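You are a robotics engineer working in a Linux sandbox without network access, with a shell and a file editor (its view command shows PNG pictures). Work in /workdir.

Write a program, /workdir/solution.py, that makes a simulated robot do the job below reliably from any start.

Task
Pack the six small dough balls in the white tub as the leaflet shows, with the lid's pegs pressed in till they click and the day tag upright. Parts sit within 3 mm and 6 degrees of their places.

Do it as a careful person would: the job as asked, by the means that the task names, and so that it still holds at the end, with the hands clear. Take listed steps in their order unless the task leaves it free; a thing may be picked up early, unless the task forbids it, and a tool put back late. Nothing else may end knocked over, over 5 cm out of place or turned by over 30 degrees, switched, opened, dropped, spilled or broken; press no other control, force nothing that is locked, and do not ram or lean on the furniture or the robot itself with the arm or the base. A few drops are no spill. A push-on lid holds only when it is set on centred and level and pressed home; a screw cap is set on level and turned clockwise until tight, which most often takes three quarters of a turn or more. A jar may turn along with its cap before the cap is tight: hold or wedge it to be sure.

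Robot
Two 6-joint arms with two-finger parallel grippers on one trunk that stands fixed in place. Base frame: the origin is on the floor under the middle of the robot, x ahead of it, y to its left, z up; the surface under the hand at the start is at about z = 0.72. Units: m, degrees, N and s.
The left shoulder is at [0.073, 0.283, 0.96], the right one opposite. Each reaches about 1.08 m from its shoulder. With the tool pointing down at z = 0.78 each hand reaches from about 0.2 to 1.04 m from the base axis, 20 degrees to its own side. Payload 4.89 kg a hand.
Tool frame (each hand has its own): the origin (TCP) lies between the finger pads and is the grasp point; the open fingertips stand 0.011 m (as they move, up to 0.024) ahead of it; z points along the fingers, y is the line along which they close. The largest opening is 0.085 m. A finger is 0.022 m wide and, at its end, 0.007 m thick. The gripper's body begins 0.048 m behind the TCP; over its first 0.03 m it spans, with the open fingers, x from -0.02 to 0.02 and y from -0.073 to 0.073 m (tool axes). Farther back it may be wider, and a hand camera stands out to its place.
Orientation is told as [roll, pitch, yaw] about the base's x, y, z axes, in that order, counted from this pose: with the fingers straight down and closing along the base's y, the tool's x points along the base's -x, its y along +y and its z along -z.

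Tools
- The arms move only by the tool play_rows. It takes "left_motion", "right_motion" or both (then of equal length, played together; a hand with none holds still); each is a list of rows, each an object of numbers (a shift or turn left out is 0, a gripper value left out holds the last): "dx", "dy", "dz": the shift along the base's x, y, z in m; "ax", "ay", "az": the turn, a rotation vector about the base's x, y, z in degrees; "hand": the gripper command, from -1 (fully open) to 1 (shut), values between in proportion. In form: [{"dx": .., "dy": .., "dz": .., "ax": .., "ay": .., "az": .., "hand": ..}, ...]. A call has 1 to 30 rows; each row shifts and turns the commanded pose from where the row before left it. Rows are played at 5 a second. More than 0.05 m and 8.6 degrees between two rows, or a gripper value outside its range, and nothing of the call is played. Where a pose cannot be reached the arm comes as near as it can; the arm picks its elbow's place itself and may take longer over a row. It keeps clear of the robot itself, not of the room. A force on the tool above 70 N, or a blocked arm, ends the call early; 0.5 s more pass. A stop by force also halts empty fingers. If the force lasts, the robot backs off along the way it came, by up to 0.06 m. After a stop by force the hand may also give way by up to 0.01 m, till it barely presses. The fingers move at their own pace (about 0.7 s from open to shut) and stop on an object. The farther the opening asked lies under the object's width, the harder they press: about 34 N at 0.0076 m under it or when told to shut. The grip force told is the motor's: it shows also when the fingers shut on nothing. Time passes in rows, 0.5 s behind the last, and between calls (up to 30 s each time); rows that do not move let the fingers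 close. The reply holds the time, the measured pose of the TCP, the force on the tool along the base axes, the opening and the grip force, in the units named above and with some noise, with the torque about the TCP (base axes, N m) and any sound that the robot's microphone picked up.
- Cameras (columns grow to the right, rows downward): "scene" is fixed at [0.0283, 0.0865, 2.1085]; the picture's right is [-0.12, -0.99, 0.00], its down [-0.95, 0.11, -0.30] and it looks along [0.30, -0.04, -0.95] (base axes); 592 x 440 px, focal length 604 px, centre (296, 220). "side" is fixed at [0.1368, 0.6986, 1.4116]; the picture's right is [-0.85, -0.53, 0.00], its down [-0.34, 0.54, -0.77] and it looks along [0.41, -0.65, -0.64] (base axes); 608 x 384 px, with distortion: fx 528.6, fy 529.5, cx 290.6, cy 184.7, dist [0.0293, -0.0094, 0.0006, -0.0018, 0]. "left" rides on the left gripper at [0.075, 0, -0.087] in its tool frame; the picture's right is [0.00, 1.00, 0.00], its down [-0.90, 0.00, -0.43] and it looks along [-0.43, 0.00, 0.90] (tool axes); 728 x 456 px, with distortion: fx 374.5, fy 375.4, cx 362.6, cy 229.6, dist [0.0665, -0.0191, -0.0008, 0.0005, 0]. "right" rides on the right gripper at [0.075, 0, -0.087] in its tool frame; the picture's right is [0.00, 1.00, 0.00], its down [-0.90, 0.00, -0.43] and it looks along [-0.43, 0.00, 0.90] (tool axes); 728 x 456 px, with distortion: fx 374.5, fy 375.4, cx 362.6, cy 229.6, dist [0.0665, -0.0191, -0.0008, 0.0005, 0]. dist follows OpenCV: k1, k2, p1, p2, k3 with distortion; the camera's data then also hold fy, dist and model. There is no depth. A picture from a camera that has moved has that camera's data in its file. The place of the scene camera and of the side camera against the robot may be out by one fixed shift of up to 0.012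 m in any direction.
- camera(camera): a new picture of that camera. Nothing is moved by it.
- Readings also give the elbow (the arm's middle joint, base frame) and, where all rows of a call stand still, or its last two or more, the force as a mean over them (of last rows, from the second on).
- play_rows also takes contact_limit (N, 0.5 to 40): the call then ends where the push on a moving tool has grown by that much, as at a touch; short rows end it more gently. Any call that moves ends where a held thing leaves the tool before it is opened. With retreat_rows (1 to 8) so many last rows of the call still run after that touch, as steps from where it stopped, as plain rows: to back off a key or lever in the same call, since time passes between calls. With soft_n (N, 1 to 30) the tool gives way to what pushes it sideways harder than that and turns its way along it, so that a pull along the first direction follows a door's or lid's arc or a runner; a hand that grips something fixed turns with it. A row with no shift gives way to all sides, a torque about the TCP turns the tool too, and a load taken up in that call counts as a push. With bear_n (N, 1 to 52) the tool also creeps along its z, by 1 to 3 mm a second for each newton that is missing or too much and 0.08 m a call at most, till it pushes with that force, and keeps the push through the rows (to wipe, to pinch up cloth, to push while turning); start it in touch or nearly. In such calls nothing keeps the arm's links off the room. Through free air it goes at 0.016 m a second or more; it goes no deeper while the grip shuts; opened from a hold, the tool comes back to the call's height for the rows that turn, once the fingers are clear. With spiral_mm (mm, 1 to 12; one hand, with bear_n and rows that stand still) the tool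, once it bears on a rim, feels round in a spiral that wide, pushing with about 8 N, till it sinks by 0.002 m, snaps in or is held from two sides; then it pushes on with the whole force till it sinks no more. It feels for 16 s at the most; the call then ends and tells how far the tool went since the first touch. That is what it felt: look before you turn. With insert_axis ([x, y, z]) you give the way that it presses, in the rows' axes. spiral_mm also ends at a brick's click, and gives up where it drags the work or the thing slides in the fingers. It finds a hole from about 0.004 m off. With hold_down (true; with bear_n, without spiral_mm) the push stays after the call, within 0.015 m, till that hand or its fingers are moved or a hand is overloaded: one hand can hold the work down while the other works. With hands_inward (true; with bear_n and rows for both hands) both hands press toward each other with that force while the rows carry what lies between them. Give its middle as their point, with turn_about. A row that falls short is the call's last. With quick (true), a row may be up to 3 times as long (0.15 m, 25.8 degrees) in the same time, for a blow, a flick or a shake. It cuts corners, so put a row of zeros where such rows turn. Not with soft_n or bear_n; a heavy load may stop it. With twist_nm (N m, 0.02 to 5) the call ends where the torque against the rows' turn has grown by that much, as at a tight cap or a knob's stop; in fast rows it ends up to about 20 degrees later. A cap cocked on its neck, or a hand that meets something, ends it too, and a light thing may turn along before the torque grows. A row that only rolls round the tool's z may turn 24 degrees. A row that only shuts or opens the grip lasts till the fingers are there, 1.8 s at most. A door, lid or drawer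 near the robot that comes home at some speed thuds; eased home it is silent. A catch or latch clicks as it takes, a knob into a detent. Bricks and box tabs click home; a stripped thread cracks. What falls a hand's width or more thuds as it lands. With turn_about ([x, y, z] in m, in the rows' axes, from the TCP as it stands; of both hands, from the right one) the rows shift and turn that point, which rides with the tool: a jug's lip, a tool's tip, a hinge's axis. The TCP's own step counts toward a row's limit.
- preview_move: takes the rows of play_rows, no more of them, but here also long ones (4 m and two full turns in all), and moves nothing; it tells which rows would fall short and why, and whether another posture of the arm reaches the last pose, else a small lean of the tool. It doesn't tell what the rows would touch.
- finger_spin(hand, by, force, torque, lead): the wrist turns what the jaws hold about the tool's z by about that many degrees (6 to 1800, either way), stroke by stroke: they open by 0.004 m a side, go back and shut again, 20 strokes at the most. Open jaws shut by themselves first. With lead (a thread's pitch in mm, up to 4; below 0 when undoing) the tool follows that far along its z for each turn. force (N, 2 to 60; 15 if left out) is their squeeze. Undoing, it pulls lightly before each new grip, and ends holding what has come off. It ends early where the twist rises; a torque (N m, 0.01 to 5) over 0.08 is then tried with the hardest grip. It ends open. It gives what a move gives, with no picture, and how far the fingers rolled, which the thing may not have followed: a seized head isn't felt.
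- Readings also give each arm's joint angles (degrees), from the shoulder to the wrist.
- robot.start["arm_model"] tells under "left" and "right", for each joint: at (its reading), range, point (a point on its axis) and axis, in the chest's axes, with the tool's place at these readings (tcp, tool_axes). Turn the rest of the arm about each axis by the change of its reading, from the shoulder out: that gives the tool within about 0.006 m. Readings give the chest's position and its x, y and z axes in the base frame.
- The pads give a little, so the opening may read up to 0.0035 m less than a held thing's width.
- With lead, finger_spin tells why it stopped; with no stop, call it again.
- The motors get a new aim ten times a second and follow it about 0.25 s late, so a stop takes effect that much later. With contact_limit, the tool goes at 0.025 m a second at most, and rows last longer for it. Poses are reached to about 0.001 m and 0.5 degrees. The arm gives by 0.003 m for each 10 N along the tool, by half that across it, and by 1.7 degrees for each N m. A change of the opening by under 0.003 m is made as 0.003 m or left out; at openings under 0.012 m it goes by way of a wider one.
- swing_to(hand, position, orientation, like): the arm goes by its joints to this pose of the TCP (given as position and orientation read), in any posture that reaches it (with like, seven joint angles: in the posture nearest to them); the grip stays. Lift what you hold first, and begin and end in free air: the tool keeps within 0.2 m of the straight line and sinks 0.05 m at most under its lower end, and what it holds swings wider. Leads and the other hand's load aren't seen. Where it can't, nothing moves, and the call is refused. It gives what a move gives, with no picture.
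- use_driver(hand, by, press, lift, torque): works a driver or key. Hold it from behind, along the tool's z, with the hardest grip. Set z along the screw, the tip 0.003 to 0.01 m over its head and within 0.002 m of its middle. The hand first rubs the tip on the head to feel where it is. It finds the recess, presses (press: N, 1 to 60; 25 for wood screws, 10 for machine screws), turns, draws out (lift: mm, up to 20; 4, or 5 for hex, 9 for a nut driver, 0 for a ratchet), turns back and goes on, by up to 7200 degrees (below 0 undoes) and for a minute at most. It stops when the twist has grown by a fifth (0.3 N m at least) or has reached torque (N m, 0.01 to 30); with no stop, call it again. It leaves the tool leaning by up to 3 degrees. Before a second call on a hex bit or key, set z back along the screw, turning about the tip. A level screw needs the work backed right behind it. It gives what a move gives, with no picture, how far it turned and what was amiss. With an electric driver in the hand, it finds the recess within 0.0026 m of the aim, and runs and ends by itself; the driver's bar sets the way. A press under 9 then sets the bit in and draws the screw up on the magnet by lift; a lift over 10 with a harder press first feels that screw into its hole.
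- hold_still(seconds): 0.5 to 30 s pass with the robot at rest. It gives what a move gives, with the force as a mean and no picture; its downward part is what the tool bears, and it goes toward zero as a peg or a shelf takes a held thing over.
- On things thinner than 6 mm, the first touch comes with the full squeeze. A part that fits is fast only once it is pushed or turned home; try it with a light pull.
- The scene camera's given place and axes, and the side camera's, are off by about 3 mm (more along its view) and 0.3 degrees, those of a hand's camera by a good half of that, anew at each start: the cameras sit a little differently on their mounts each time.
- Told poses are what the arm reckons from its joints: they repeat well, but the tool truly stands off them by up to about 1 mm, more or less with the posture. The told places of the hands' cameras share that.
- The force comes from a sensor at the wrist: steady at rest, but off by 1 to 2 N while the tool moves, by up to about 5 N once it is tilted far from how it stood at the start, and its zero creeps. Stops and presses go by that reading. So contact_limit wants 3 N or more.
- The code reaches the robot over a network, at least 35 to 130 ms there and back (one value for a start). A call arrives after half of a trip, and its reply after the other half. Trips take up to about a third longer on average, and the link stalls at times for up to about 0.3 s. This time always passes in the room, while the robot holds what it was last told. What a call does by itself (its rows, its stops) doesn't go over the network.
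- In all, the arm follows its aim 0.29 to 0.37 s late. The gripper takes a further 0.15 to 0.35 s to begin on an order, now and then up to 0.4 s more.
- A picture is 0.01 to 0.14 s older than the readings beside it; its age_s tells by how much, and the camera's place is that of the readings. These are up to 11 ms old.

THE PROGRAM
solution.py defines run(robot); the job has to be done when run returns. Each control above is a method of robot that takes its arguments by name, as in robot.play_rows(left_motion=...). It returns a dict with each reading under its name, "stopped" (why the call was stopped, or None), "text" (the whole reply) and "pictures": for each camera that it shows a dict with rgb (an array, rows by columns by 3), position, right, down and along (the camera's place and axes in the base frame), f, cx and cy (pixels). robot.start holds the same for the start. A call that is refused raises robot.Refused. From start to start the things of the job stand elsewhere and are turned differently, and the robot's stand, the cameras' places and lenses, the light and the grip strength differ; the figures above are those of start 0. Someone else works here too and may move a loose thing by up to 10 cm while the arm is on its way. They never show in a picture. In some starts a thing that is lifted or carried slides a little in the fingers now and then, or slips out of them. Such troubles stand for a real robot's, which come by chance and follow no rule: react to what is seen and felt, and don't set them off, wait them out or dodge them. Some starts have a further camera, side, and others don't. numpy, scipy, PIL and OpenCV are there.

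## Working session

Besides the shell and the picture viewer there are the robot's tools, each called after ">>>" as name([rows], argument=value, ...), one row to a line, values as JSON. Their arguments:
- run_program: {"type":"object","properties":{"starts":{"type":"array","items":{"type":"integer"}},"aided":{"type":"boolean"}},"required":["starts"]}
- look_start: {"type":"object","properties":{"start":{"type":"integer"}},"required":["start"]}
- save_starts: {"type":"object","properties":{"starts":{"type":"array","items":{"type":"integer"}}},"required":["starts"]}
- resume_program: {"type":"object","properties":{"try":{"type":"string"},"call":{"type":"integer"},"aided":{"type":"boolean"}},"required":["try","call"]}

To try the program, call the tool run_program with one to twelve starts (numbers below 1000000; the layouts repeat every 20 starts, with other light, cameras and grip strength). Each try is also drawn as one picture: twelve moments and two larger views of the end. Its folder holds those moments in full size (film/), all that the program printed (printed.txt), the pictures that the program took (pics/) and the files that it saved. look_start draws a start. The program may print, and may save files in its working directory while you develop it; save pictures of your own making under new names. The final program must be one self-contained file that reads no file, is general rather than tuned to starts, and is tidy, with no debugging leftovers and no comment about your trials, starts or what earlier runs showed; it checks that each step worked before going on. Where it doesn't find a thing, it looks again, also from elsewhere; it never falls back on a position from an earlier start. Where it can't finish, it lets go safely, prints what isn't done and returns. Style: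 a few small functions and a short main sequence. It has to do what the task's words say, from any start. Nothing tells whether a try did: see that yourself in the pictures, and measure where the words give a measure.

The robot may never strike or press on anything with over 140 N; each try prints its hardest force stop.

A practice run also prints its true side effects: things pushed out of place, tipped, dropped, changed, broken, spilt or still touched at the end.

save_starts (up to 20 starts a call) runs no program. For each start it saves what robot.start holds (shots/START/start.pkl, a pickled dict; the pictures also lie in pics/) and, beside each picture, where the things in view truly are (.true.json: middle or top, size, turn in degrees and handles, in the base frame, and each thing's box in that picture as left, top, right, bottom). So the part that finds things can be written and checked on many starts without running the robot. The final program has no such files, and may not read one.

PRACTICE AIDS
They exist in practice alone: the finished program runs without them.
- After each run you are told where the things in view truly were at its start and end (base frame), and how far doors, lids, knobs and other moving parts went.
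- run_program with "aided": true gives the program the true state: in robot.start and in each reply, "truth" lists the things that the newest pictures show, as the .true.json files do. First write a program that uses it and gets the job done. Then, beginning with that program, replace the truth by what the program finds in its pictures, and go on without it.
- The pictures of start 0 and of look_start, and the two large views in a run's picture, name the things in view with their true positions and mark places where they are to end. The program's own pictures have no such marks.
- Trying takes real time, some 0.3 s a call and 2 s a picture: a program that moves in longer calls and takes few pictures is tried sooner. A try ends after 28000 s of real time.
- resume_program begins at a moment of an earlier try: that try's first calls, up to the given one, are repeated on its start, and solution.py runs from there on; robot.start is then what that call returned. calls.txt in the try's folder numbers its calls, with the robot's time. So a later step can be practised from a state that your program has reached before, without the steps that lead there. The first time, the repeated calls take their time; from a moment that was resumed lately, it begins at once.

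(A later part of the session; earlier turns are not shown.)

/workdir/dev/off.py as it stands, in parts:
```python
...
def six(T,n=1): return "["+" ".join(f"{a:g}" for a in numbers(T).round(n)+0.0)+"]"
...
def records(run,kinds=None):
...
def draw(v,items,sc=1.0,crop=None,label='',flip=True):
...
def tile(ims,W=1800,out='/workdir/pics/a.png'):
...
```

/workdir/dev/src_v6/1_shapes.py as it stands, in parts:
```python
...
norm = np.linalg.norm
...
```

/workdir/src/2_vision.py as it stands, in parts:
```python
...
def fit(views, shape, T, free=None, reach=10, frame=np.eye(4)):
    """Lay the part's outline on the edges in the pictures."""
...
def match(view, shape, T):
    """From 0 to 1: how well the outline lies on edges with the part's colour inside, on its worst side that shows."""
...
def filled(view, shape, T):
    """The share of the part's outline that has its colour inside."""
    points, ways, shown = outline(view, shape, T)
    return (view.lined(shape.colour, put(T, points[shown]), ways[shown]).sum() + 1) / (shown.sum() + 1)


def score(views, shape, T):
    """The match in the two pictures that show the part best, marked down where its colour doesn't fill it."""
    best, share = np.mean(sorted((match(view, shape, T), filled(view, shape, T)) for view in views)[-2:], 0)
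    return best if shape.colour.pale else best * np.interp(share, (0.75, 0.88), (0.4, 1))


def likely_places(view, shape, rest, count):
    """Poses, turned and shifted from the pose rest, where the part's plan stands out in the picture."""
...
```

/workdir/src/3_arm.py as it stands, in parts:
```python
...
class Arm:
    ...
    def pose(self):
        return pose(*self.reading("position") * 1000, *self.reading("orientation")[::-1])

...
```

>>> run_program(starts=[10,11,12,13,14,15,16,17,18,19], aided=true)

```text
start 10: the program ran to its end; ended at 736 s after 450 calls; force stops 0; side effects: none; picture: runs/033_start10/film.png
truly, at the start (base frame, m): white dough tub middle [0.45, 0.014, 0.746], turned -90.0 degrees; long divider middle [0.321, 0.037, 0.743], turned -81.0 degrees; short divider middle [0.285, 0.031, 0.743], turned -81.0 degrees; short divider middle [0.25, 0.025, 0.743], turned -81.0 degrees; small dough ball middle [0.36, 0.368, 0.741], turned 72.0 degrees; small dough ball middle [0.335, 0.292, 0.741], turned 122.0 degrees; small dough ball middle [0.436, 0.343, 0.741], turned 172.0 degrees; small dough ball middle [0.411, 0.267, 0.741], turned -138.0 degrees; small dough ball middle [0.512, 0.319, 0.741], turned -88.0 degrees; small dough ball middle [0.487, 0.243, 0.741], turned -38.0 degrees; blue tub lid middle [0.44, -0.223, 0.736], turned 0.0 degrees; yellow day tag middle [0.237, -0.236, 0.748], turned -87.0 degrees; red locking peg middle [0.233, -0.139, 0.741], turned 93.0 degrees; red locking peg middle [0.235, -0.182, 0.741], turned 93.0 degrees; oiled steel tray middle [0.424, 0.305, 0.724], turned -108.0 degrees; leaflet middle [0.739, 0.011, 0.841], turned -94.0 degrees
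truly, at the end (base frame, m): white dough tub middle [0.447, 0.013, 0.746], turned -90.0 degrees; long divider middle [0.455, 0.014, 0.741], turned -90.0 degrees; short divider middle [0.455, -0.023, 0.741], turned 180.0 degrees; short divider middle [0.456, 0.049, 0.741], turned 180.0 degrees; small dough ball middle [0.36, 0.368, 0.741], turned 72.0 degrees; small dough ball middle [0.335, 0.292, 0.741], turned 122.0 degrees; small dough ball middle [0.436, 0.343, 0.741], turned 172.0 degrees; small dough ball middle [0.411, 0.267, 0.741], turned -138.0 degrees; small dough ball middle [0.512, 0.319, 0.741], turned -88.0 degrees; small dough ball middle [0.487, 0.243, 0.741], turned -38.0 degrees; blue tub lid middle [0.456, 0.014, 0.781], turned 90.0 degrees; yellow day tag middle [0.367, 0.014, 0.753], turned -90.0 degrees; red locking peg middle [0.456, 0.137, 0.775], turned -122.0 degrees; red locking peg middle [0.455, -0.111, 0.775], turned 42.0 degrees; brown takeaway box back wall middle [0.49, -0.588, 0.721], turned to -0.0 degrees (shut 90.0, open 0.0); brown takeaway box left back ear middle [0.367, -0.589, 0.721], turned to 0.0 degrees (shut 90.0, open 0.0)
truly, parts that move: brown takeaway box back wall turns from 90 (shut) to 0 (open) degrees: -0 at the start, -0 to -0 on the way, -0 at the end; brown takeaway box left back ear turns from 90 (shut) to 0 (open) degrees: 0 at the start, 0 to 0 on the way, 0 at the end; brown takeaway box lid flap turns from 90 (shut) to 0 (open) degrees: 0 at the start, 0 to 0 on the way, 0 at the end; brown takeaway box left lid wing turns from 90 (shut) to 0 (open) degrees: 0 at the start, 0 to 0 on the way, 0 at the end
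peg: it is not between the fingers; looking again
peg: it is not between the fingers; looking again
day tag: it is not between the fingers; looking again
The tub is packed.

start 11: the program ran to its end; ended at 608 s after 383 calls; force stops 0; side effects: none; picture: runs/033_start11/film.png
truly, at the start (base frame, m): white dough tub middle [0.751, -0.048, 0.746], turned -87.0 degrees; long divider middle [0.618, -0.111, 0.743], turned -95.0 degrees; short divider middle [0.583, -0.108, 0.743], turned -95.0 degrees; short divider middle [0.547, -0.105, 0.743], turned -95.0 degrees; small dough ball middle [0.638, 0.252, 0.741], turned 89.0 degrees; small dough ball middle [0.637, 0.172, 0.741], turned 139.0 degrees; small dough ball middle [0.718, 0.251, 0.741], turned -171.0 degrees; small dough ball middle [0.717, 0.171, 0.741], turned -121.0 degrees; small dough ball middle [0.798, 0.25, 0.741], turned -71.0 degrees; small dough ball middle [0.797, 0.17, 0.741], turned -21.0 degrees; blue tub lid middle [0.741, -0.342, 0.736], turned 2.0 degrees; yellow day tag middle [0.537, -0.368, 0.748], turned -106.0 degrees; red locking peg middle [0.564, -0.274, 0.741], turned 74.0 degrees; red locking peg middle [0.552, -0.316, 0.741], turned 74.0 degrees; oiled steel tray middle [0.718, 0.211, 0.724], turned -91.0 degrees; divider rack middle [0.583, -0.108, 0.729], turned -95.0 degrees
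truly, at the end (base frame, m): white dough tub middle [0.751, -0.047, 0.746], turned -88.0 degrees; long divider middle [0.76, -0.047, 0.741], turned -88.0 degrees; short divider middle [0.761, -0.083, 0.741], turned -178.0 degrees; short divider middle [0.759, -0.01, 0.741], turned -178.0 degrees; small dough ball middle [0.638, 0.252, 0.741], turned 89.0 degrees; small dough ball middle [0.637, 0.172, 0.741], turned 139.0 degrees; small dough ball middle [0.718, 0.251, 0.741], turned -171.0 degrees; small dough ball middle [0.717, 0.171, 0.741], turned -121.0 degrees; small dough ball middle [0.798, 0.25, 0.741], turned -71.0 degrees; small dough ball middle [0.797, 0.17, 0.741], turned -21.0 degrees; blue tub lid middle [0.76, -0.047, 0.781], turned 92.0 degrees; yellow day tag middle [0.672, -0.05, 0.753], turned -89.0 degrees; red locking peg middle [0.757, 0.077, 0.775], turned 66.0 degrees; red locking peg middle [0.764, -0.171, 0.775], turned 62.0 degrees; brown takeaway box left lid wing middle [0.678, -0.582, 0.721], turned to 0.0 degrees (shut 90.0, open 0.0); brown takeaway box left back ear middle [0.667, -0.689, 0.721], turned to 0.0 degrees (shut 90.0, open 0.0)
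truly, parts that move: brown takeaway box left lid wing turns from 90 (shut) to 0 (open) degrees: 0 at the start, 0 to 0 on the way, 0 at the end; brown takeaway box left back ear turns from 90 (shut) to 0 (open) degrees: 0 at the start, 0 to 0 on the way, 0 at the end; brown takeaway box lid flap turns from 90 (shut) to 0 (open) degrees: 0 at the start, 0 to 0 on the way, 0 at the end
peg: it is not between the fingers; looking again
day tag: it is not between the fingers; looking again
The tub is packed.

start 12: the program ran to its end; ended at 864 s after 547 calls; force stops 0; side effects: none; picture: runs/033_start12/film.png
truly, at the start (base frame, m): white dough tub middle [0.484, -0.004, 0.746], turned -94.0 degrees; long divider middle [0.355, -0.01, 0.743], turned -91.0 degrees; short divider middle [0.319, -0.009, 0.743], turned -91.0 degrees; short divider middle [0.283, -0.009, 0.743], turned -91.0 degrees; small dough ball middle [0.335, 0.311, 0.741], turned 106.0 degrees; small dough ball middle [0.357, 0.234, 0.741], turned 156.0 degrees; small dough ball middle [0.412, 0.332, 0.741], turned -154.0 degrees; small dough ball middle [0.434, 0.255, 0.741], turned -104.0 degrees; small dough ball middle [0.489, 0.354, 0.741], turned -54.0 degrees; small dough ball middle [0.511, 0.277, 0.741], turned -4.0 degrees; blue tub lid middle [0.445, -0.24, 0.736], turned 0.0 degrees; yellow day tag middle [0.26, -0.267, 0.748], turned -77.0 degrees; red locking peg middle [0.239, -0.173, 0.741], turned 103.0 degrees; red locking peg middle [0.248, -0.215, 0.741], turned 103.0 degrees; leaflet middle [0.741, -0.042, 0.841], turned -97.0 degrees; rice dough plug middle [0.575, 0.645, 0.737], turned 90.0 degrees
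truly, at the end (base frame, m): white dough tub middle [0.478, -0.005, 0.746], turned -94.0 degrees; long divider middle [0.487, -0.006, 0.741], turned -94.0 degrees; short divider middle [0.484, -0.042, 0.741], turned 176.0 degrees; short divider middle [0.489, 0.03, 0.741], turned 176.0 degrees; small dough ball middle [0.335, 0.311, 0.741], turned 106.0 degrees; small dough ball middle [0.357, 0.234, 0.741], turned 156.0 degrees; small dough ball middle [0.412, 0.332, 0.741], turned -154.0 degrees; small dough ball middle [0.434, 0.255, 0.741], turned -104.0 degrees; small dough ball middle [0.489, 0.354, 0.741], turned -54.0 degrees; small dough ball middle [0.511, 0.277, 0.741], turned -4.0 degrees; blue tub lid middle [0.487, -0.006, 0.781], turned 86.0 degrees; yellow day tag middle [0.26, -0.267, 0.748], turned -77.0 degrees; red locking peg middle [0.378, -0.115, 0.729], turned 125.0 degrees; red locking peg middle [0.495, 0.118, 0.775], turned 173.0 degrees; brown takeaway box back wall middle [0.49, -0.588, 0.721], turned to -0.0 degrees (shut 90.0, open 0.0); brown takeaway box left back ear middle [0.367, -0.589, 0.721], turned to 0.0 degrees (shut 90.0, open 0.0)
truly, parts that move: brown takeaway box back wall turns from 90 (shut) to 0 (open) degrees: -0 at the start, -0 to -0 on the way, -0 at the end; brown takeaway box left back ear turns from 90 (shut) to 0 (open) degrees: 0 at the start, 0 to 0 on the way, 0 at the end; brown takeaway box lid flap turns from 90 (shut) to 0 (open) degrees: 0 at the start, 0 to 0 on the way, 0 at the end; brown takeaway box lid turns from 90 (shut) to 0 (open) degrees: 0 at the start, 0 to 0 on the way, 0 at the end; brown takeaway box left lid wing turns from 90 (shut) to 0 (open) degrees: 0 at the start, 0 to 0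 on the way, 0 at the end
long divider: it is not between the fingers; looking again
peg: it is not between the fingers; looking again
Stopped: the peg doesn't get to its place. Not in place: peg, day tag

start 13: the program ran to its end; ended at 640 s after 422 calls; force stops 0; side effects: db peg1 on the floor; picture: runs/033_start13/film.png
truly, at the start (base frame, m): white dough tub middle [0.471, -0.096, 0.746], turned -94.0 degrees; long divider middle [0.319, -0.072, 0.743], turned -77.0 degrees; short divider middle [0.284, -0.08, 0.743], turned -77.0 degrees; short divider middle [0.249, -0.088, 0.743], turned -77.0 degrees; small dough ball middle [0.348, 0.225, 0.741], turned 82.0 degrees; small dough ball middle [0.336, 0.146, 0.741], turned 132.0 degrees; small dough ball middle [0.427, 0.214, 0.741], turned -178.0 degrees; small dough ball middle [0.416, 0.135, 0.741], turned -128.0 degrees; small dough ball middle [0.506, 0.202, 0.741], turned -78.0 degrees; small dough ball middle [0.495, 0.123, 0.741], turned -28.0 degrees; blue tub lid middle [0.441, -0.341, 0.736], turned -2.0 degrees; yellow day tag middle [0.262, -0.35, 0.748], turned -87.0 degrees; red locking peg middle [0.257, -0.253, 0.741], turned 93.0 degrees; red locking peg middle [0.26, -0.296, 0.741], turned 93.0 degrees; leaflet middle [0.728, -0.147, 0.841], turned -90.0 degrees; oiled steel tray middle [0.421, 0.174, 0.724], turned -98.0 degrees
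truly, at the end (base frame, m): white dough tub middle [0.469, -0.097, 0.746], turned -94.0 degrees; long divider middle [0.478, -0.098, 0.741], turned -94.0 degrees; short divider middle [0.476, -0.134, 0.741], turned 176.0 degrees; short divider middle [0.481, -0.062, 0.741], turned 175.0 degrees; small dough ball middle [0.348, 0.225, 0.741], turned 82.0 degrees; small dough ball middle [0.336, 0.146, 0.741], turned 132.0 degrees; small dough ball middle [0.427, 0.214, 0.741], turned -178.0 degrees; small dough ball middle [0.416, 0.135, 0.741], turned -128.0 degrees; small dough ball middle [0.506, 0.202, 0.741], turned -78.0 degrees; small dough ball middle [0.495, 0.123, 0.741], turned -28.0 degrees; blue tub lid middle [0.479, -0.098, 0.781], turned 86.0 degrees; yellow day tag middle [0.262, -0.351, 0.748], turned -85.0 degrees; red locking peg middle [0.488, 0.026, 0.775], turned -110.0 degrees; red locking peg middle [0.091, -0.864, 0.009], turned 165.0 degrees; brown takeaway box left lid wing middle [0.378, -0.582, 0.721], turned to 0.0 degrees (shut 90.0, open 0.0); brown takeaway box lid middle [0.49, -0.585, 0.721], turned to 0.0 degrees (shut 90.0, open 0.0)
truly, parts that move: brown takeaway box left lid wing turns from 90 (shut) to 0 (open) degrees: 0 at the start, 0 to 0 on the way, 0 at the end; brown takeaway box lid turns from 90 (shut) to 0 (open) degrees: 0 at the start, 0 to 0 on the way, 0 at the end; brown takeaway box lid flap turns from 90 (shut) to 0 (open) degrees: 0 at the start, 0 to 0 on the way, 0 at the end
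peg: it is not between the fingers; looking again
peg: it is not between the fingers; looking again
Stopped: no peg is to be seen. Not in place: peg, day tag

start 14: the program ran to its end; ended at 610 s after 371 calls; force stops 0; side effects: none; picture: runs/033_start14/film.png
truly, at the start (base frame, m): white dough tub middle [0.534, 0.003, 0.746], turned -92.0 degrees; long divider middle [0.404, -0.014, 0.743], turned -95.0 degrees; short divider middle [0.368, -0.011, 0.743], turned -95.0 degrees; short divider middle [0.332, -0.007, 0.743], turned -95.0 degrees; small dough ball middle [0.404, 0.316, 0.741], turned 83.0 degrees; small dough ball middle [0.395, 0.237, 0.741], turned 133.0 degrees; small dough ball middle [0.484, 0.306, 0.741], turned -177.0 degrees; small dough ball middle [0.474, 0.227, 0.741], turned -127.0 degrees; small dough ball middle [0.563, 0.297, 0.741], turned -77.0 degrees; small dough ball middle [0.553, 0.217, 0.741], turned -27.0 degrees; blue tub lid middle [0.535, -0.236, 0.736], turned 1.0 degrees; yellow day tag middle [0.291, -0.276, 0.748], turned -119.0 degrees; red locking peg middle [0.339, -0.191, 0.741], turned 61.0 degrees; red locking peg middle [0.318, -0.229, 0.741], turned 61.0 degrees; brown takeaway box lid flap middle [0.54, -0.387, 0.721], turned to 0.0 degrees (shut 90.0, open 0.0); oiled steel tray middle [0.479, 0.267, 0.724], turned -97.0 degrees
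truly, at the end (base frame, m): white dough tub middle [0.525, 0.007, 0.746], turned -95.0 degrees; long divider middle [0.534, 0.006, 0.741], turned -95.0 degrees; short divider middle [0.531, -0.03, 0.741], turned 175.0 degrees; short divider middle [0.537, 0.042, 0.741], turned 174.0 degrees; small dough ball middle [0.404, 0.316, 0.741], turned 83.0 degrees; small dough ball middle [0.395, 0.237, 0.741], turned 133.0 degrees; small dough ball middle [0.484, 0.306, 0.741], turned -177.0 degrees; small dough ball middle [0.474, 0.227, 0.741], turned -127.0 degrees; small dough ball middle [0.563, 0.297, 0.741], turned -77.0 degrees; small dough ball middle [0.553, 0.217, 0.741], turned -27.0 degrees; blue tub lid middle [0.534, 0.006, 0.781], turned 85.0 degrees; yellow day tag middle [0.446, 0.015, 0.753], turned -94.0 degrees; red locking peg middle [0.546, 0.129, 0.775], turned 40.0 degrees; red locking peg middle [0.522, -0.118, 0.775], turned 40.0 degrees; brown takeaway box left back ear middle [0.417, -0.589, 0.721], turned to 0.0 degrees (shut 90.0, open 0.0); brown takeaway box left side middle [0.417, -0.697, 0.721], turned to 0.0 degrees (shut 90.0, open 0.0)
truly, parts that move: brown takeaway box lid flap turns from 90 (shut) to 0 (open) degrees: 0 at the start, 0 to 0 on the way, 0 at the end; brown takeaway box left back ear turns from 90 (shut) to 0 (open) degrees: 0 at the start, 0 to 0 on the way, 0 at the end; brown takeaway box left side turns from 90 (shut) to 0 (open) degrees: 0 at the start, 0 to 0 on the way, 0 at the end; brown takeaway box lid turns from 90 (shut) to 0 (open) degrees: 0 at the start, 0 to 0 on the way, 0 at the end; brown takeaway box left lid wing turns from 90 (shut) to 0 (open) degrees: 0 at the start, 0 to 0 on the way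, 0 at the end
day tag: it is not between the fingers; looking again
The tub is packed.

start 15: the program ran to its end; ended at 742 s after 486 calls; force stops 0; side effects: none; picture: runs/033_start15/film.png
truly, at the start (base frame, m): white dough tub middle [0.521, 0.04, 0.746], turned -91.0 degrees; long divider middle [0.39, 0.052, 0.743], turned -98.0 degrees; short divider middle [0.354, 0.057, 0.743], turned -98.0 degrees; short divider middle [0.318, 0.062, 0.743], turned -98.0 degrees; small dough ball middle [0.37, 0.355, 0.741], turned 93.0 degrees; small dough ball middle [0.375, 0.275, 0.741], turned 143.0 degrees; small dough ball middle [0.45, 0.36, 0.741], turned -167.0 degrees; small dough ball middle [0.454, 0.28, 0.741], turned -117.0 degrees; small dough ball middle [0.529, 0.365, 0.741], turned -67.0 degrees; small dough ball middle [0.534, 0.285, 0.741], turned -17.0 degrees; blue tub lid middle [0.481, -0.204, 0.736], turned -6.0 degrees; yellow day tag middle [0.279, -0.258, 0.748], turned -98.0 degrees; red locking peg middle [0.292, -0.162, 0.741], turned 82.0 degrees; red locking peg middle [0.286, -0.205, 0.741], turned 82.0 degrees; brown takeaway box lid flap middle [0.54, -0.387, 0.721], turned to 0.0 degrees (shut 90.0, open 0.0); leaflet middle [0.748, 0.116, 0.841], turned -90.0 degrees
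truly, at the end (base frame, m): white dough tub middle [0.52, 0.041, 0.746], turned -91.0 degrees; long divider middle [0.529, 0.041, 0.741], turned -91.0 degrees; short divider middle [0.528, 0.005, 0.741], turned 179.0 degrees; short divider middle [0.53, 0.077, 0.741], turned 179.0 degrees; small dough ball middle [0.37, 0.355, 0.741], turned 93.0 degrees; small dough ball middle [0.375, 0.275, 0.741], turned 143.0 degrees; small dough ball middle [0.45, 0.36, 0.741], turned -167.0 degrees; small dough ball middle [0.454, 0.28, 0.741], turned -117.0 degrees; small dough ball middle [0.529, 0.365, 0.741], turned -67.0 degrees; small dough ball middle [0.534, 0.285, 0.741], turned -17.0 degrees; blue tub lid middle [0.53, 0.04, 0.781], turned 89.0 degrees; yellow day tag middle [0.44, 0.042, 0.753], turned 89.0 degrees; red locking peg middle [0.531, 0.165, 0.775], turned 138.0 degrees; red locking peg middle [0.527, -0.083, 0.775], turned 66.0 degrees; brown takeaway box left back ear middle [0.417, -0.589, 0.721], turned to 0.0 degrees (shut 90.0, open 0.0); brown takeaway box left side middle [0.417, -0.697, 0.721], turned to 0.0 degrees (shut 90.0, open 0.0)
truly, parts that move: brown takeaway box lid flap turns from 90 (shut) to 0 (open) degrees: 0 at the start, 0 to 0 on the way, 0 at the end; brown takeaway box left lid wing turns from 90 (shut) to 0 (open) degrees: 0 at the start, 0 to 0 on the way, 0 at the end; brown takeaway box lid turns from 90 (shut) to 0 (open) degrees: 0 at the start, 0 to 0 on the way, 0 at the end; brown takeaway box left back ear turns from 90 (shut) to 0 (open) degrees: 0 at the start, 0 to 0 on the way, 0 at the end; brown takeaway box left side turns from 90 (shut) to 0 (open) degrees: 0 at the start, 0 to 0 on the way, 0 at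 the end
lid: it is not between the fingers; looking again
peg: it is not between the fingers; looking again
day tag: it is not between the fingers; looking again
The tub is packed.

start 16: the program ran to its end; ended at 781 s after 481 calls; force stops 0; side effects: none; picture: runs/033_start16/film.png
truly, at the start (base frame, m): white dough tub middle [0.593, 0.001, 0.746], turned -92.0 degrees; long divider middle [0.456, 0.002, 0.743], turned -89.0 degrees; short divider middle [0.42, 0.001, 0.743], turned -89.0 degrees; short divider middle [0.384, 0.0, 0.743], turned -89.0 degrees; small dough ball middle [0.469, 0.288, 0.741], turned 97.0 degrees; small dough ball middle [0.478, 0.208, 0.741], turned 147.0 degrees; small dough ball middle [0.548, 0.297, 0.741], turned -163.0 degrees; small dough ball middle [0.557, 0.218, 0.741], turned -113.0 degrees; small dough ball middle [0.628, 0.306, 0.741], turned -63.0 degrees; small dough ball middle [0.637, 0.227, 0.741], turned -13.0 degrees; blue tub lid middle [0.612, -0.243, 0.736], turned 4.0 degrees; yellow day tag middle [0.402, -0.265, 0.748], turned -106.0 degrees; red locking peg middle [0.429, -0.171, 0.741], turned 74.0 degrees; red locking peg middle [0.417, -0.213, 0.741], turned 74.0 degrees; brown takeaway box lid flap middle [0.64, -0.387, 0.721], turned to 0.0 degrees (shut 90.0, open 0.0); oiled steel tray middle [0.553, 0.257, 0.724], turned -83.0 degrees
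truly, at the end (base frame, m): white dough tub middle [0.593, -0.001, 0.746], turned -91.0 degrees; long divider middle [0.603, -0.002, 0.741], turned -91.0 degrees; short divider middle [0.603, -0.038, 0.741], turned 179.0 degrees; short divider middle [0.603, 0.035, 0.741], turned 179.0 degrees; small dough ball middle [0.469, 0.288, 0.741], turned 97.0 degrees; small dough ball middle [0.478, 0.208, 0.741], turned 147.0 degrees; small dough ball middle [0.548, 0.297, 0.741], turned -163.0 degrees; small dough ball middle [0.557, 0.218, 0.741], turned -113.0 degrees; small dough ball middle [0.628, 0.306, 0.741], turned -63.0 degrees; small dough ball middle [0.637, 0.227, 0.741], turned -13.0 degrees; blue tub lid middle [0.603, -0.001, 0.781], turned 90.0 degrees; yellow day tag middle [0.514, -0.001, 0.753], turned -90.0 degrees; red locking peg middle [0.604, 0.122, 0.775], turned 64.0 degrees; red locking peg middle [0.601, -0.126, 0.775], turned 65.0 degrees; brown takeaway box left back ear middle [0.517, -0.589, 0.721], turned to 0.0 degrees (shut 90.0, open 0.0); brown takeaway box left side middle [0.517, -0.697, 0.721], turned to 0.0 degrees (shut 90.0, open 0.0)
truly, parts that move: brown takeaway box lid flap turns from 90 (shut) to 0 (open) degrees: 0 at the start, 0 to 0 on the way, 0 at the end; brown takeaway box left back ear turns from 90 (shut) to 0 (open) degrees: 0 at the start, 0 to 0 on the way, 0 at the end; brown takeaway box left side turns from 90 (shut) to 0 (open) degrees: 0 at the start, 0 to 0 on the way, 0 at the end; brown takeaway box lid turns from 90 (shut) to 0 (open) degrees: 0 at the start, 0 to 0 on the way, 0 at the end; brown takeaway box left lid wing turns from 90 (shut) to 0 (open) degrees: 0 at the start, 0 to 0 on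 the way, 0 at the end
short divider: it is not between the fingers; looking again
peg: it is not between the fingers; looking again
peg: it is not between the fingers; looking again
day tag: it is not between the fingers; looking again
The tub is packed.

start 17: the program ran to its end; ended at 1170 s after 705 calls; force stops 0; side effects: none; picture: runs/033_start17/film.png
truly, at the start (base frame, m): white dough tub middle [0.534, 0.04, 0.746], turned -89.0 degrees; long divider middle [0.373, 0.041, 0.743], turned -82.0 degrees; short divider middle [0.338, 0.036, 0.743], turned -82.0 degrees; short divider middle [0.302, 0.03, 0.743], turned -82.0 degrees; small dough ball middle [0.352, 0.421, 0.741], turned 66.0 degrees; small dough ball middle [0.32, 0.348, 0.741], turned 116.0 degrees; small dough ball middle [0.426, 0.389, 0.741], turned 166.0 degrees; small dough ball middle [0.394, 0.316, 0.741], turned -144.0 degrees; small dough ball middle [0.499, 0.357, 0.741], turned -94.0 degrees; small dough ball middle [0.467, 0.284, 0.741], turned -44.0 degrees; blue tub lid middle [0.495, -0.19, 0.736], turned 0.0 degrees; yellow day tag middle [0.307, -0.219, 0.748], turned -81.0 degrees; red locking peg middle [0.292, -0.123, 0.741], turned 99.0 degrees; red locking peg middle [0.298, -0.166, 0.741], turned 99.0 degrees; leaflet middle [0.787, 0.013, 0.841], turned -85.0 degrees; rice dough plug middle [0.625, 0.695, 0.737], turned 90.0 degrees
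truly, at the end (base frame, m): white dough tub middle [0.568, 0.084, 0.746], turned -87.0 degrees; long divider middle [0.577, 0.085, 0.741], turned -87.0 degrees; short divider middle [0.579, 0.049, 0.741], turned -177.0 degrees; short divider middle [0.575, 0.121, 0.741], turned -177.0 degrees; small dough ball middle [0.352, 0.421, 0.741], turned 66.0 degrees; small dough ball middle [0.32, 0.348, 0.741], turned 116.0 degrees; small dough ball middle [0.426, 0.389, 0.741], turned 166.0 degrees; small dough ball middle [0.394, 0.316, 0.741], turned -144.0 degrees; small dough ball middle [0.499, 0.357, 0.741], turned -94.0 degrees; small dough ball middle [0.467, 0.284, 0.741], turned -44.0 degrees; blue tub lid middle [0.578, 0.085, 0.781], turned 93.0 degrees; yellow day tag middle [0.489, 0.081, 0.753], turned -87.0 degrees; red locking peg middle [0.571, 0.209, 0.775], turned 76.0 degrees; red locking peg middle [0.583, -0.039, 0.776], turned 52.0 degrees; brown takeaway box left side middle [0.417, -0.647, 0.721], turned to 0.0 degrees (shut 90.0, open 0.0); brown takeaway box left back ear middle [0.417, -0.539, 0.721], turned to 0.0 degrees (shut 90.0, open 0.0)
truly, parts that move: brown takeaway box left side turns from 90 (shut) to 0 (open) degrees: 0 at the start, 0 to 0 on the way, 0 at the end; brown takeaway box left back ear turns from 90 (shut) to 0 (open) degrees: 0 at the start, 0 to 0 on the way, 0 at the end; brown takeaway box lid flap turns from 90 (shut) to 0 (open) degrees: 0 at the start, 0 to 0 on the way, 0 at the end; brown takeaway box lid turns from 90 (shut) to 0 (open) degrees: 0 at the start, 0 to 0 on the way, 0 at the end; brown takeaway box left lid wing turns from 90 (shut) to 0 (open) degrees: 0 at the start, 0 to 0 on the way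, 0 at the end
long divider: it doesn't go in; looking again
peg: it is not between the fingers; looking again
peg: something is in the fingers' way; looking again
peg: it is not between the fingers; looking again
peg: it is not between the fingers; looking again
day tag: it is not between the fingers; looking again
The tub is packed.

start 18: the program ran to its end; ended at 684 s after 438 calls; force stops 0; side effects: none; picture: runs/033_start18/film.png
truly, at the start (base frame, m): white dough tub middle [0.666, -0.089, 0.746], turned -90.0 degrees; long divider middle [0.516, -0.129, 0.743], turned -95.0 degrees; short divider middle [0.48, -0.125, 0.743], turned -95.0 degrees; short divider middle [0.444, -0.122, 0.743], turned -95.0 degrees; small dough ball middle [0.568, 0.274, 0.741], turned 62.0 degrees; small dough ball middle [0.53, 0.203, 0.741], turned 112.0 degrees; small dough ball middle [0.638, 0.236, 0.741], turned 162.0 degrees; small dough ball middle [0.6, 0.165, 0.741], turned -148.0 degrees; small dough ball middle [0.709, 0.198, 0.741], turned -98.0 degrees; small dough ball middle [0.671, 0.128, 0.741], turned -48.0 degrees; blue tub lid middle [0.669, -0.341, 0.736], turned 5.0 degrees; yellow day tag middle [0.448, -0.357, 0.748], turned -90.0 degrees; red locking peg middle [0.447, -0.26, 0.741], turned 90.0 degrees; red locking peg middle [0.447, -0.303, 0.741], turned 90.0 degrees; oiled steel tray middle [0.619, 0.201, 0.724], turned -118.0 degrees; peg holder middle [0.448, -0.315, 0.729], turned -90.0 degrees
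truly, at the end (base frame, m): white dough tub middle [0.664, -0.091, 0.746], turned -90.0 degrees; long divider middle [0.674, -0.091, 0.741], turned -90.0 degrees; short divider middle [0.673, -0.127, 0.741], turned 180.0 degrees; short divider middle [0.673, -0.055, 0.741], turned 180.0 degrees; small dough ball middle [0.568, 0.274, 0.741], turned 62.0 degrees; small dough ball middle [0.53, 0.203, 0.741], turned 112.0 degrees; small dough ball middle [0.638, 0.236, 0.741], turned 162.0 degrees; small dough ball middle [0.6, 0.165, 0.741], turned -148.0 degrees; small dough ball middle [0.709, 0.198, 0.741], turned -98.0 degrees; small dough ball middle [0.671, 0.128, 0.741], turned -48.0 degrees; blue tub lid middle [0.673, -0.09, 0.781], turned 90.0 degrees; yellow day tag middle [0.585, -0.09, 0.753], turned -90.0 degrees; red locking peg middle [0.672, -0.215, 0.775], turned 108.0 degrees; red locking peg middle [0.674, 0.033, 0.775], turned 91.0 degrees; brown takeaway box left lid wing middle [0.578, -0.582, 0.721], turned to 0.0 degrees (shut 90.0, open 0.0); brown takeaway box left back ear middle [0.567, -0.689, 0.721], turned to 0.0 degrees (shut 90.0, open 0.0)
truly, parts that move: brown takeaway box left lid wing turns from 90 (shut) to 0 (open) degrees: 0 at the start, 0 to 0 on the way, 0 at the end; brown takeaway box left back ear turns from 90 (shut) to 0 (open) degrees: 0 at the start, 0 to 0 on the way, 0 at the end; brown takeaway box lid flap turns from 90 (shut) to 0 (open) degrees: 0 at the start, 0 to 0 on the way, 0 at the end; brown takeaway box lid turns from 90 (shut) to 0 (open) degrees: 0 at the start, 0 to 0 on the way, 0 at the end
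peg: it is not between the fingers; looking again
peg: it is not between the fingers; looking again
day tag: it is not between the fingers; looking again
The tub is packed.

start 19: the program ran to its end; ended at 628 s after 396 calls; force stops 0; side effects: none; picture: runs/033_start19/film.png
truly, at the start (base frame, m): white dough tub middle [0.64, 0.056, 0.746], turned -93.0 degrees; long divider middle [0.467, 0.026, 0.743], turned -75.0 degrees; short divider middle [0.432, 0.017, 0.743], turned -75.0 degrees; short divider middle [0.398, 0.008, 0.743], turned -75.0 degrees; small dough ball middle [0.444, 0.354, 0.741], turned 89.0 degrees; small dough ball middle [0.442, 0.274, 0.741], turned 139.0 degrees; small dough ball middle [0.524, 0.353, 0.741], turned -171.0 degrees; small dough ball middle [0.522, 0.273, 0.741], turned -121.0 degrees; small dough ball middle [0.604, 0.351, 0.741], turned -71.0 degrees; small dough ball middle [0.602, 0.271, 0.741], turned -21.0 degrees; blue tub lid middle [0.593, -0.18, 0.736], turned 2.0 degrees; yellow day tag middle [0.411, -0.219, 0.748], turned -95.0 degrees; red locking peg middle [0.419, -0.122, 0.741], turned 85.0 degrees; red locking peg middle [0.415, -0.165, 0.741], turned 85.0 degrees; oiled steel tray middle [0.523, 0.313, 0.724], turned -91.0 degrees; peg holder middle [0.414, -0.177, 0.729], turned -95.0 degrees
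truly, at the end (base frame, m): white dough tub middle [0.625, 0.051, 0.746], turned -95.0 degrees; long divider middle [0.634, 0.05, 0.741], turned -95.0 degrees; short divider middle [0.631, 0.014, 0.741], turned 175.0 degrees; short divider middle [0.637, 0.086, 0.741], turned 175.0 degrees; small dough ball middle [0.444, 0.354, 0.741], turned 89.0 degrees; small dough ball middle [0.442, 0.274, 0.741], turned 139.0 degrees; small dough ball middle [0.524, 0.353, 0.741], turned -171.0 degrees; small dough ball middle [0.522, 0.273, 0.741], turned -121.0 degrees; small dough ball middle [0.604, 0.351, 0.741], turned -71.0 degrees; small dough ball middle [0.602, 0.271, 0.741], turned -21.0 degrees; blue tub lid middle [0.634, 0.051, 0.781], turned 85.0 degrees; yellow day tag middle [0.545, 0.058, 0.753], turned -95.0 degrees; red locking peg middle [0.623, -0.074, 0.775], turned 35.0 degrees; red locking peg middle [0.644, 0.173, 0.775], turned 65.0 degrees; brown takeaway box left side middle [0.517, -0.647, 0.721], turned to 0.0 degrees (shut 90.0, open 0.0); brown takeaway box left back ear middle [0.517, -0.539, 0.721], turned to 0.0 degrees (shut 90.0, open 0.0)
truly, parts that move: brown takeaway box left side turns from 90 (shut) to 0 (open) degrees: 0 at the start, 0 to 0 on the way, 0 at the end; brown takeaway box left back ear turns from 90 (shut) to 0 (open) degrees: 0 at the start, 0 to 0 on the way, 0 at the end; brown takeaway box lid flap turns from 90 (shut) to 0 (open) degrees: 0 at the start, 0 to 0 on the way, 0 at the end; brown takeaway box left lid wing turns from 90 (shut) to 0 (open) degrees: 0 at the start, 0 to 0 on the way, 0 at the end
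peg: it is not between the fingers; looking again
day tag: it is not between the fingers; looking again
The tub is packed.
```

```bash
cd /workdir; echo == 12; sed -n '/PRACTICE DROP peg/,$p' runs/033_start12/log.txt | grep -v "ranked\|  tub \|fallen" | cut -c1-130 | head -12; echo == 17; sed -n '/STEP long/,/STEP short/p' runs/033_start17/log.txt | grep -v "ranked\|fallen\|weight" | cut -c1-150 | head -40; for s in 14 19; do echo == $s; awk '/STEP|FAILED|depth|dragged|PRACTICE/{l=l" | "substr($0,1,40)} /^  tub/{gsub(/[\[\]]/," "); if ($2*$2+$3*$3>9) print substr(l,length(l)-150), "=>", $0; l=""}' runs/033_start$s/log.txt; done
```

```text
== 12
PRACTICE DROP peg | since grasp 8.2 s 267 mm
FAILED it is not between the fingers [416 -142 861 6 30 0] 524.2 | since grasp 8.2 s 267 mm
 SURVEY peg [ 416. -142.]
  inspect peg [396.6 -93.9 729.6 -56.5 -53.7 90] FREE 1.0 | true-seen [-0.5  0.6 -0.6] tilt 90
    ! right row 13 (right hand): the force on the tool changed by as mu [] [376.6 -108.2 761.7 33.4 0.3 0.2] [-0.9 -0.4  1. ] 0.0
    felt [376.6 -108.2 761.7 33.4 0.3 0.2] [ 1.  -0.4  9.7] [-0.9 -0.4  1. ]
  dragged [-15 -0.9 0 0 0 0] [362.4 -108.3 762.4 33.4 -0.1 0.1] [1.9 0.4 6.9]
  inspect peg [401.1 -101.4 729.2 -55 27.1 90] FREE 1.0 | true-seen [-0.2  0.4 -0.2] tilt 90
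    ! right row 13 (right hand): the force on the tool changed by as mu [] [381.1 -115.7 761.7 35.1 0 0.2] [ 0.  -0.2  1. ] 0.0
    felt [381.1 -115.7 761.7 35.1 0 0.2] [ 0.6  0.1 10.1] [ 0.  -0.2  1. ]
  dragged [-24.6 -17.2 0 0 0 0] [356.5 -133.6 760.3 35.1 0 0.1] [-0.4  0.2  0.4]
  inspect peg [399.9 -101.4 729.3 123.9 -47.1 -90] FREE 0.99 | true-seen [-0.8  0.2 -0.3] tilt 90
== 17
STEP long divider 67.1
 SURVEY long divider [ 496. -115.]
 SURVEY long divider [ 495. -259.]
 SURVEY long divider [480   0]
 SURVEY long divider [660   0]
 SURVEY long divider [300   0]
  inspect long divider [374 40.7 760.4 -81.6 0 180] FREE 0.83 | true-seen [-1.   0.3 -0.4] tilt 0
  options right 2 168[-77 0 1 180 -45 180] 186[77 0 1 180 45 180]
  last look [0 -0.3 0 0.1 0 0] 0.99 1.0 | true-seen [-1.3  0.3 -0.4] tilt 0
    felt [363.5 116.9 758.6 98.8 44.6 0.6] [ 0.4  0.3 -0.5] [-0.1 -1.2  0.4]
  gripped 0 3.9 37.7 [-0.3 -1.3  0.2]
  in hand 22.7 [ -1.6  -0.  -12.7] 6.1 0.4 | true in hand [-0.1  0.6 -0.6] tilt 112
    felt [484.9 31.3 880 -93.3 -73.4 3.7] [ 0.3 -0.8 -0.1] [ 1.  -2.1  1.3]
  tub [-0.44  0.47 -0.54] 0.01
  tub [-41.09  32.67   0.9 ] 0.93
  tub [-0.2  -0.86  0.12] 0.96
    ! left row 19 (left hand): the force on the tool changed by as muc [] [575.3 83.1 790.2 -88.4 -0.7 0] [-0.3  0.   2.3] 3.9
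    felt [575.3 83.1 790.2 -88.4 -0.7 0] [ 0.3  0.7 32.8] [-0.3  0.   2.3]
    depth [ 0.3  1.7 27.8] False
  in hand 32.0 [11.9 -0.  -3. ] -12.8 0.63 | true in hand [11.   0.1 -3.9] tilt 167
  tub [-2.58  0.24 -0.03] 0.84
    ! left row 9 (left hand): the force on the tool changed by as much [] [574.6 89.7 816.9 -88 9.9 0.3] [ 1.   0.4 -0.1] 3.9
    felt [574.6 89.7 816.9 -88 9.9 0.3] [-0.4 -1.4 54.4] [ 1.   0.4 -0.1]
    depth [-0.4 -0.4 49.4] False
  in hand 1.8 [-0.2 -0.  -0.3] 0.8 0.7 | true in hand [-1.3  0.  -0.2] tilt 178
  tub [-1.68 -0.    0.  ] 0.82
    ! left row 9 (left hand): the force on the tool changed by as much [] [575.7 91.5 817.5 -88.1 9.4 0] [0.7 0.9 0. ] 3.9
    felt [575.7 91.5 817.5 -88.1 9.4 0] [ 0.8 -1.3 55. ] [0.7 0.9 0. ]
    depth [ 0.7 -0.3 50. ] False
  in hand 3.8 [ 0.1 -0.  -0.2] 1.9 0.7 | true in hand [-1.4  0.1 -0.5] tilt 178
FAILED it doesn't go in [576 86 900 0 9 0] 330.8 
    ! left row 5 (left hand): the force on the tool changed by as much [] [374.5 48 781.6 -93.1 10.9 0] [0.5 0.1 0.9] 3.9
    ! left row 4 (left hand): the force on the tool changed by as much [] [376.4 47.7 781.7 -92.6 11 -0.1] [0.3 0.  1.1] 3.9
    ! left row 5 (left hand): the force on the tool changed by as much [] [373.3 47.7 781.7 -92.6 10.9 0] [0.7 0.4 1.4] 3.9
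    ! left row 5 (left hand): the force on the tool changed by as much [] [377.4 47.6 781.6 -92.6 10.9 0] [0.5 0.3 0.1] 3.9
    ! left row 5 (left hand): the force on the tool changed by as much [] [372.2 48 781.6 -93.1 10.9 0] [1.  0.3 0.5] 3.9
    ! left row 5 (left hand): the force on the tool changed by as much [] [374.2 48 781.5 -92.6 10.9 0] [0.2 0.3 0.8] 3.9
  tub [ 1.17 -0.12 -0.01] 0.92
 SURVEY long divider [576.  86.]
  inspect long divider [373.7 42.3 772.7 87.6 0 180] FREE 0.94 | true-seen [ 0.3 -0.3 -0.7] tilt 180
== 14
 =>   tub   -8.88   4.28 -91.67  0.72
 |     depth [-3.4  8.  -1.3] False =>   tub  -2.62 -5.79 -3.19  0.89
== 19
 =>   tub   96.57  57.09 -93.41  0.76
 |     depth [-11.2  -2.3   0.1] False =>   tub    5.32 -10.2   -1.88  0.87
```

```bash
cd /workdir; sed -n '/STEP long/,/inspect/p' runs/033_start17/log.txt | grep "long\|short\|fallen" | cut -c1-170; cat > dev/r4.py <<'E'
exec(open('/workdir/dev/off.py').read())
ims=[]
T=pose(373,41,726,-82)
for k,a in records('033_start17',['upright','inspect']):
    views,shape=a[:2]
    if shape.name!='long divider': continue
    if k=='upright' and norm(np.array(a[4])-(373,41))>120: continue
    F=fit(views,shape,T,reach=6)
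    print(k,six(F),[round(match(v,shape,F),2) for v in views],[round(filled(v,shape,F),2) for v in views],score(views,shape,F))
    if k=='upright': print([six(P,0) for v in views[-2:] for P in likely_places(v,shape,pose(z=726),3)])
    ims+=[draw(v,[(shape,F)],1.3,(590,400),k) for v in views]
    if k=='inspect': break
for k,(views,shape,T) in list(records('033_start12',['inspect']))[-1:]: ims+=[draw(v,[(shape,T)],1.3,(590,400),k) for v in views]
tile(ims)
E
python dev/r4.py
```

```text
STEP long divider 67.1
  ranked long divider 0.36[496 -115 726 180 0 0] 0.28[495 -259 726 180 0 0]
 SURVEY long divider [ 496. -115.]
  fallen:
 SURVEY long divider [ 495. -259.]
  fallen:
 SURVEY long divider [480   0]
  ranked short divider 0.66[379 7 726 -81 0 0] 0.27[380 -1 726 -81 0 0]
  fallen:
 SURVEY long divider [660   0]
  fallen:
 SURVEY long divider [300   0]
  ranked short divider 0.80[339 36 726 -81 0 0] 0.72[303 31 726 -82 0 0]
  fallen:
  ranked long divider 0.77[375 41 759 -82 0 180] 0.27[369 43 737 94 10 -1]
  fallen:
  ranked long divider 0.83[374 41 760 -82 0 180]
  inspect long divider [374 40.7 760.4 -81.6 0 180] FREE 0.83 | true-seen [-1.   0.3 -0.4] tilt 0
upright [373.9 41.5 726 -81.6 0 0] [0.65, 0.89, 0.0] [0.99, 1.0, 1.0] 0.7684429106434485
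['[384 -32 726 -81 0 0]', '[390 -72 726 -81 0 0]', '[378 8 726 -81 0 0]', '[714 -64 726 -25 0 0]', '[744 -78 726 -25 0 0]', '[766 -88 726 -25 0 0]']
upright [374.2 41.4 726 -81.6 0 0] [0.8, 0.83, 0.82] [0.88, 0.95, 1.0] 0.8244868897271459
['[306 46 726 -81 0 0]', '[310 20 726 -81 0 0]', '[302 70 726 -81 0 0]', '[312 0 726 -81 0 0]', '[304 54 726 -81 0 0]', '[308 26 726 -81 0 0]']
inspect [373.9 40.7 726 -81.5 0 0] [0.8, 0.81] [0.85, 0.98] 0.8075076131204311
```

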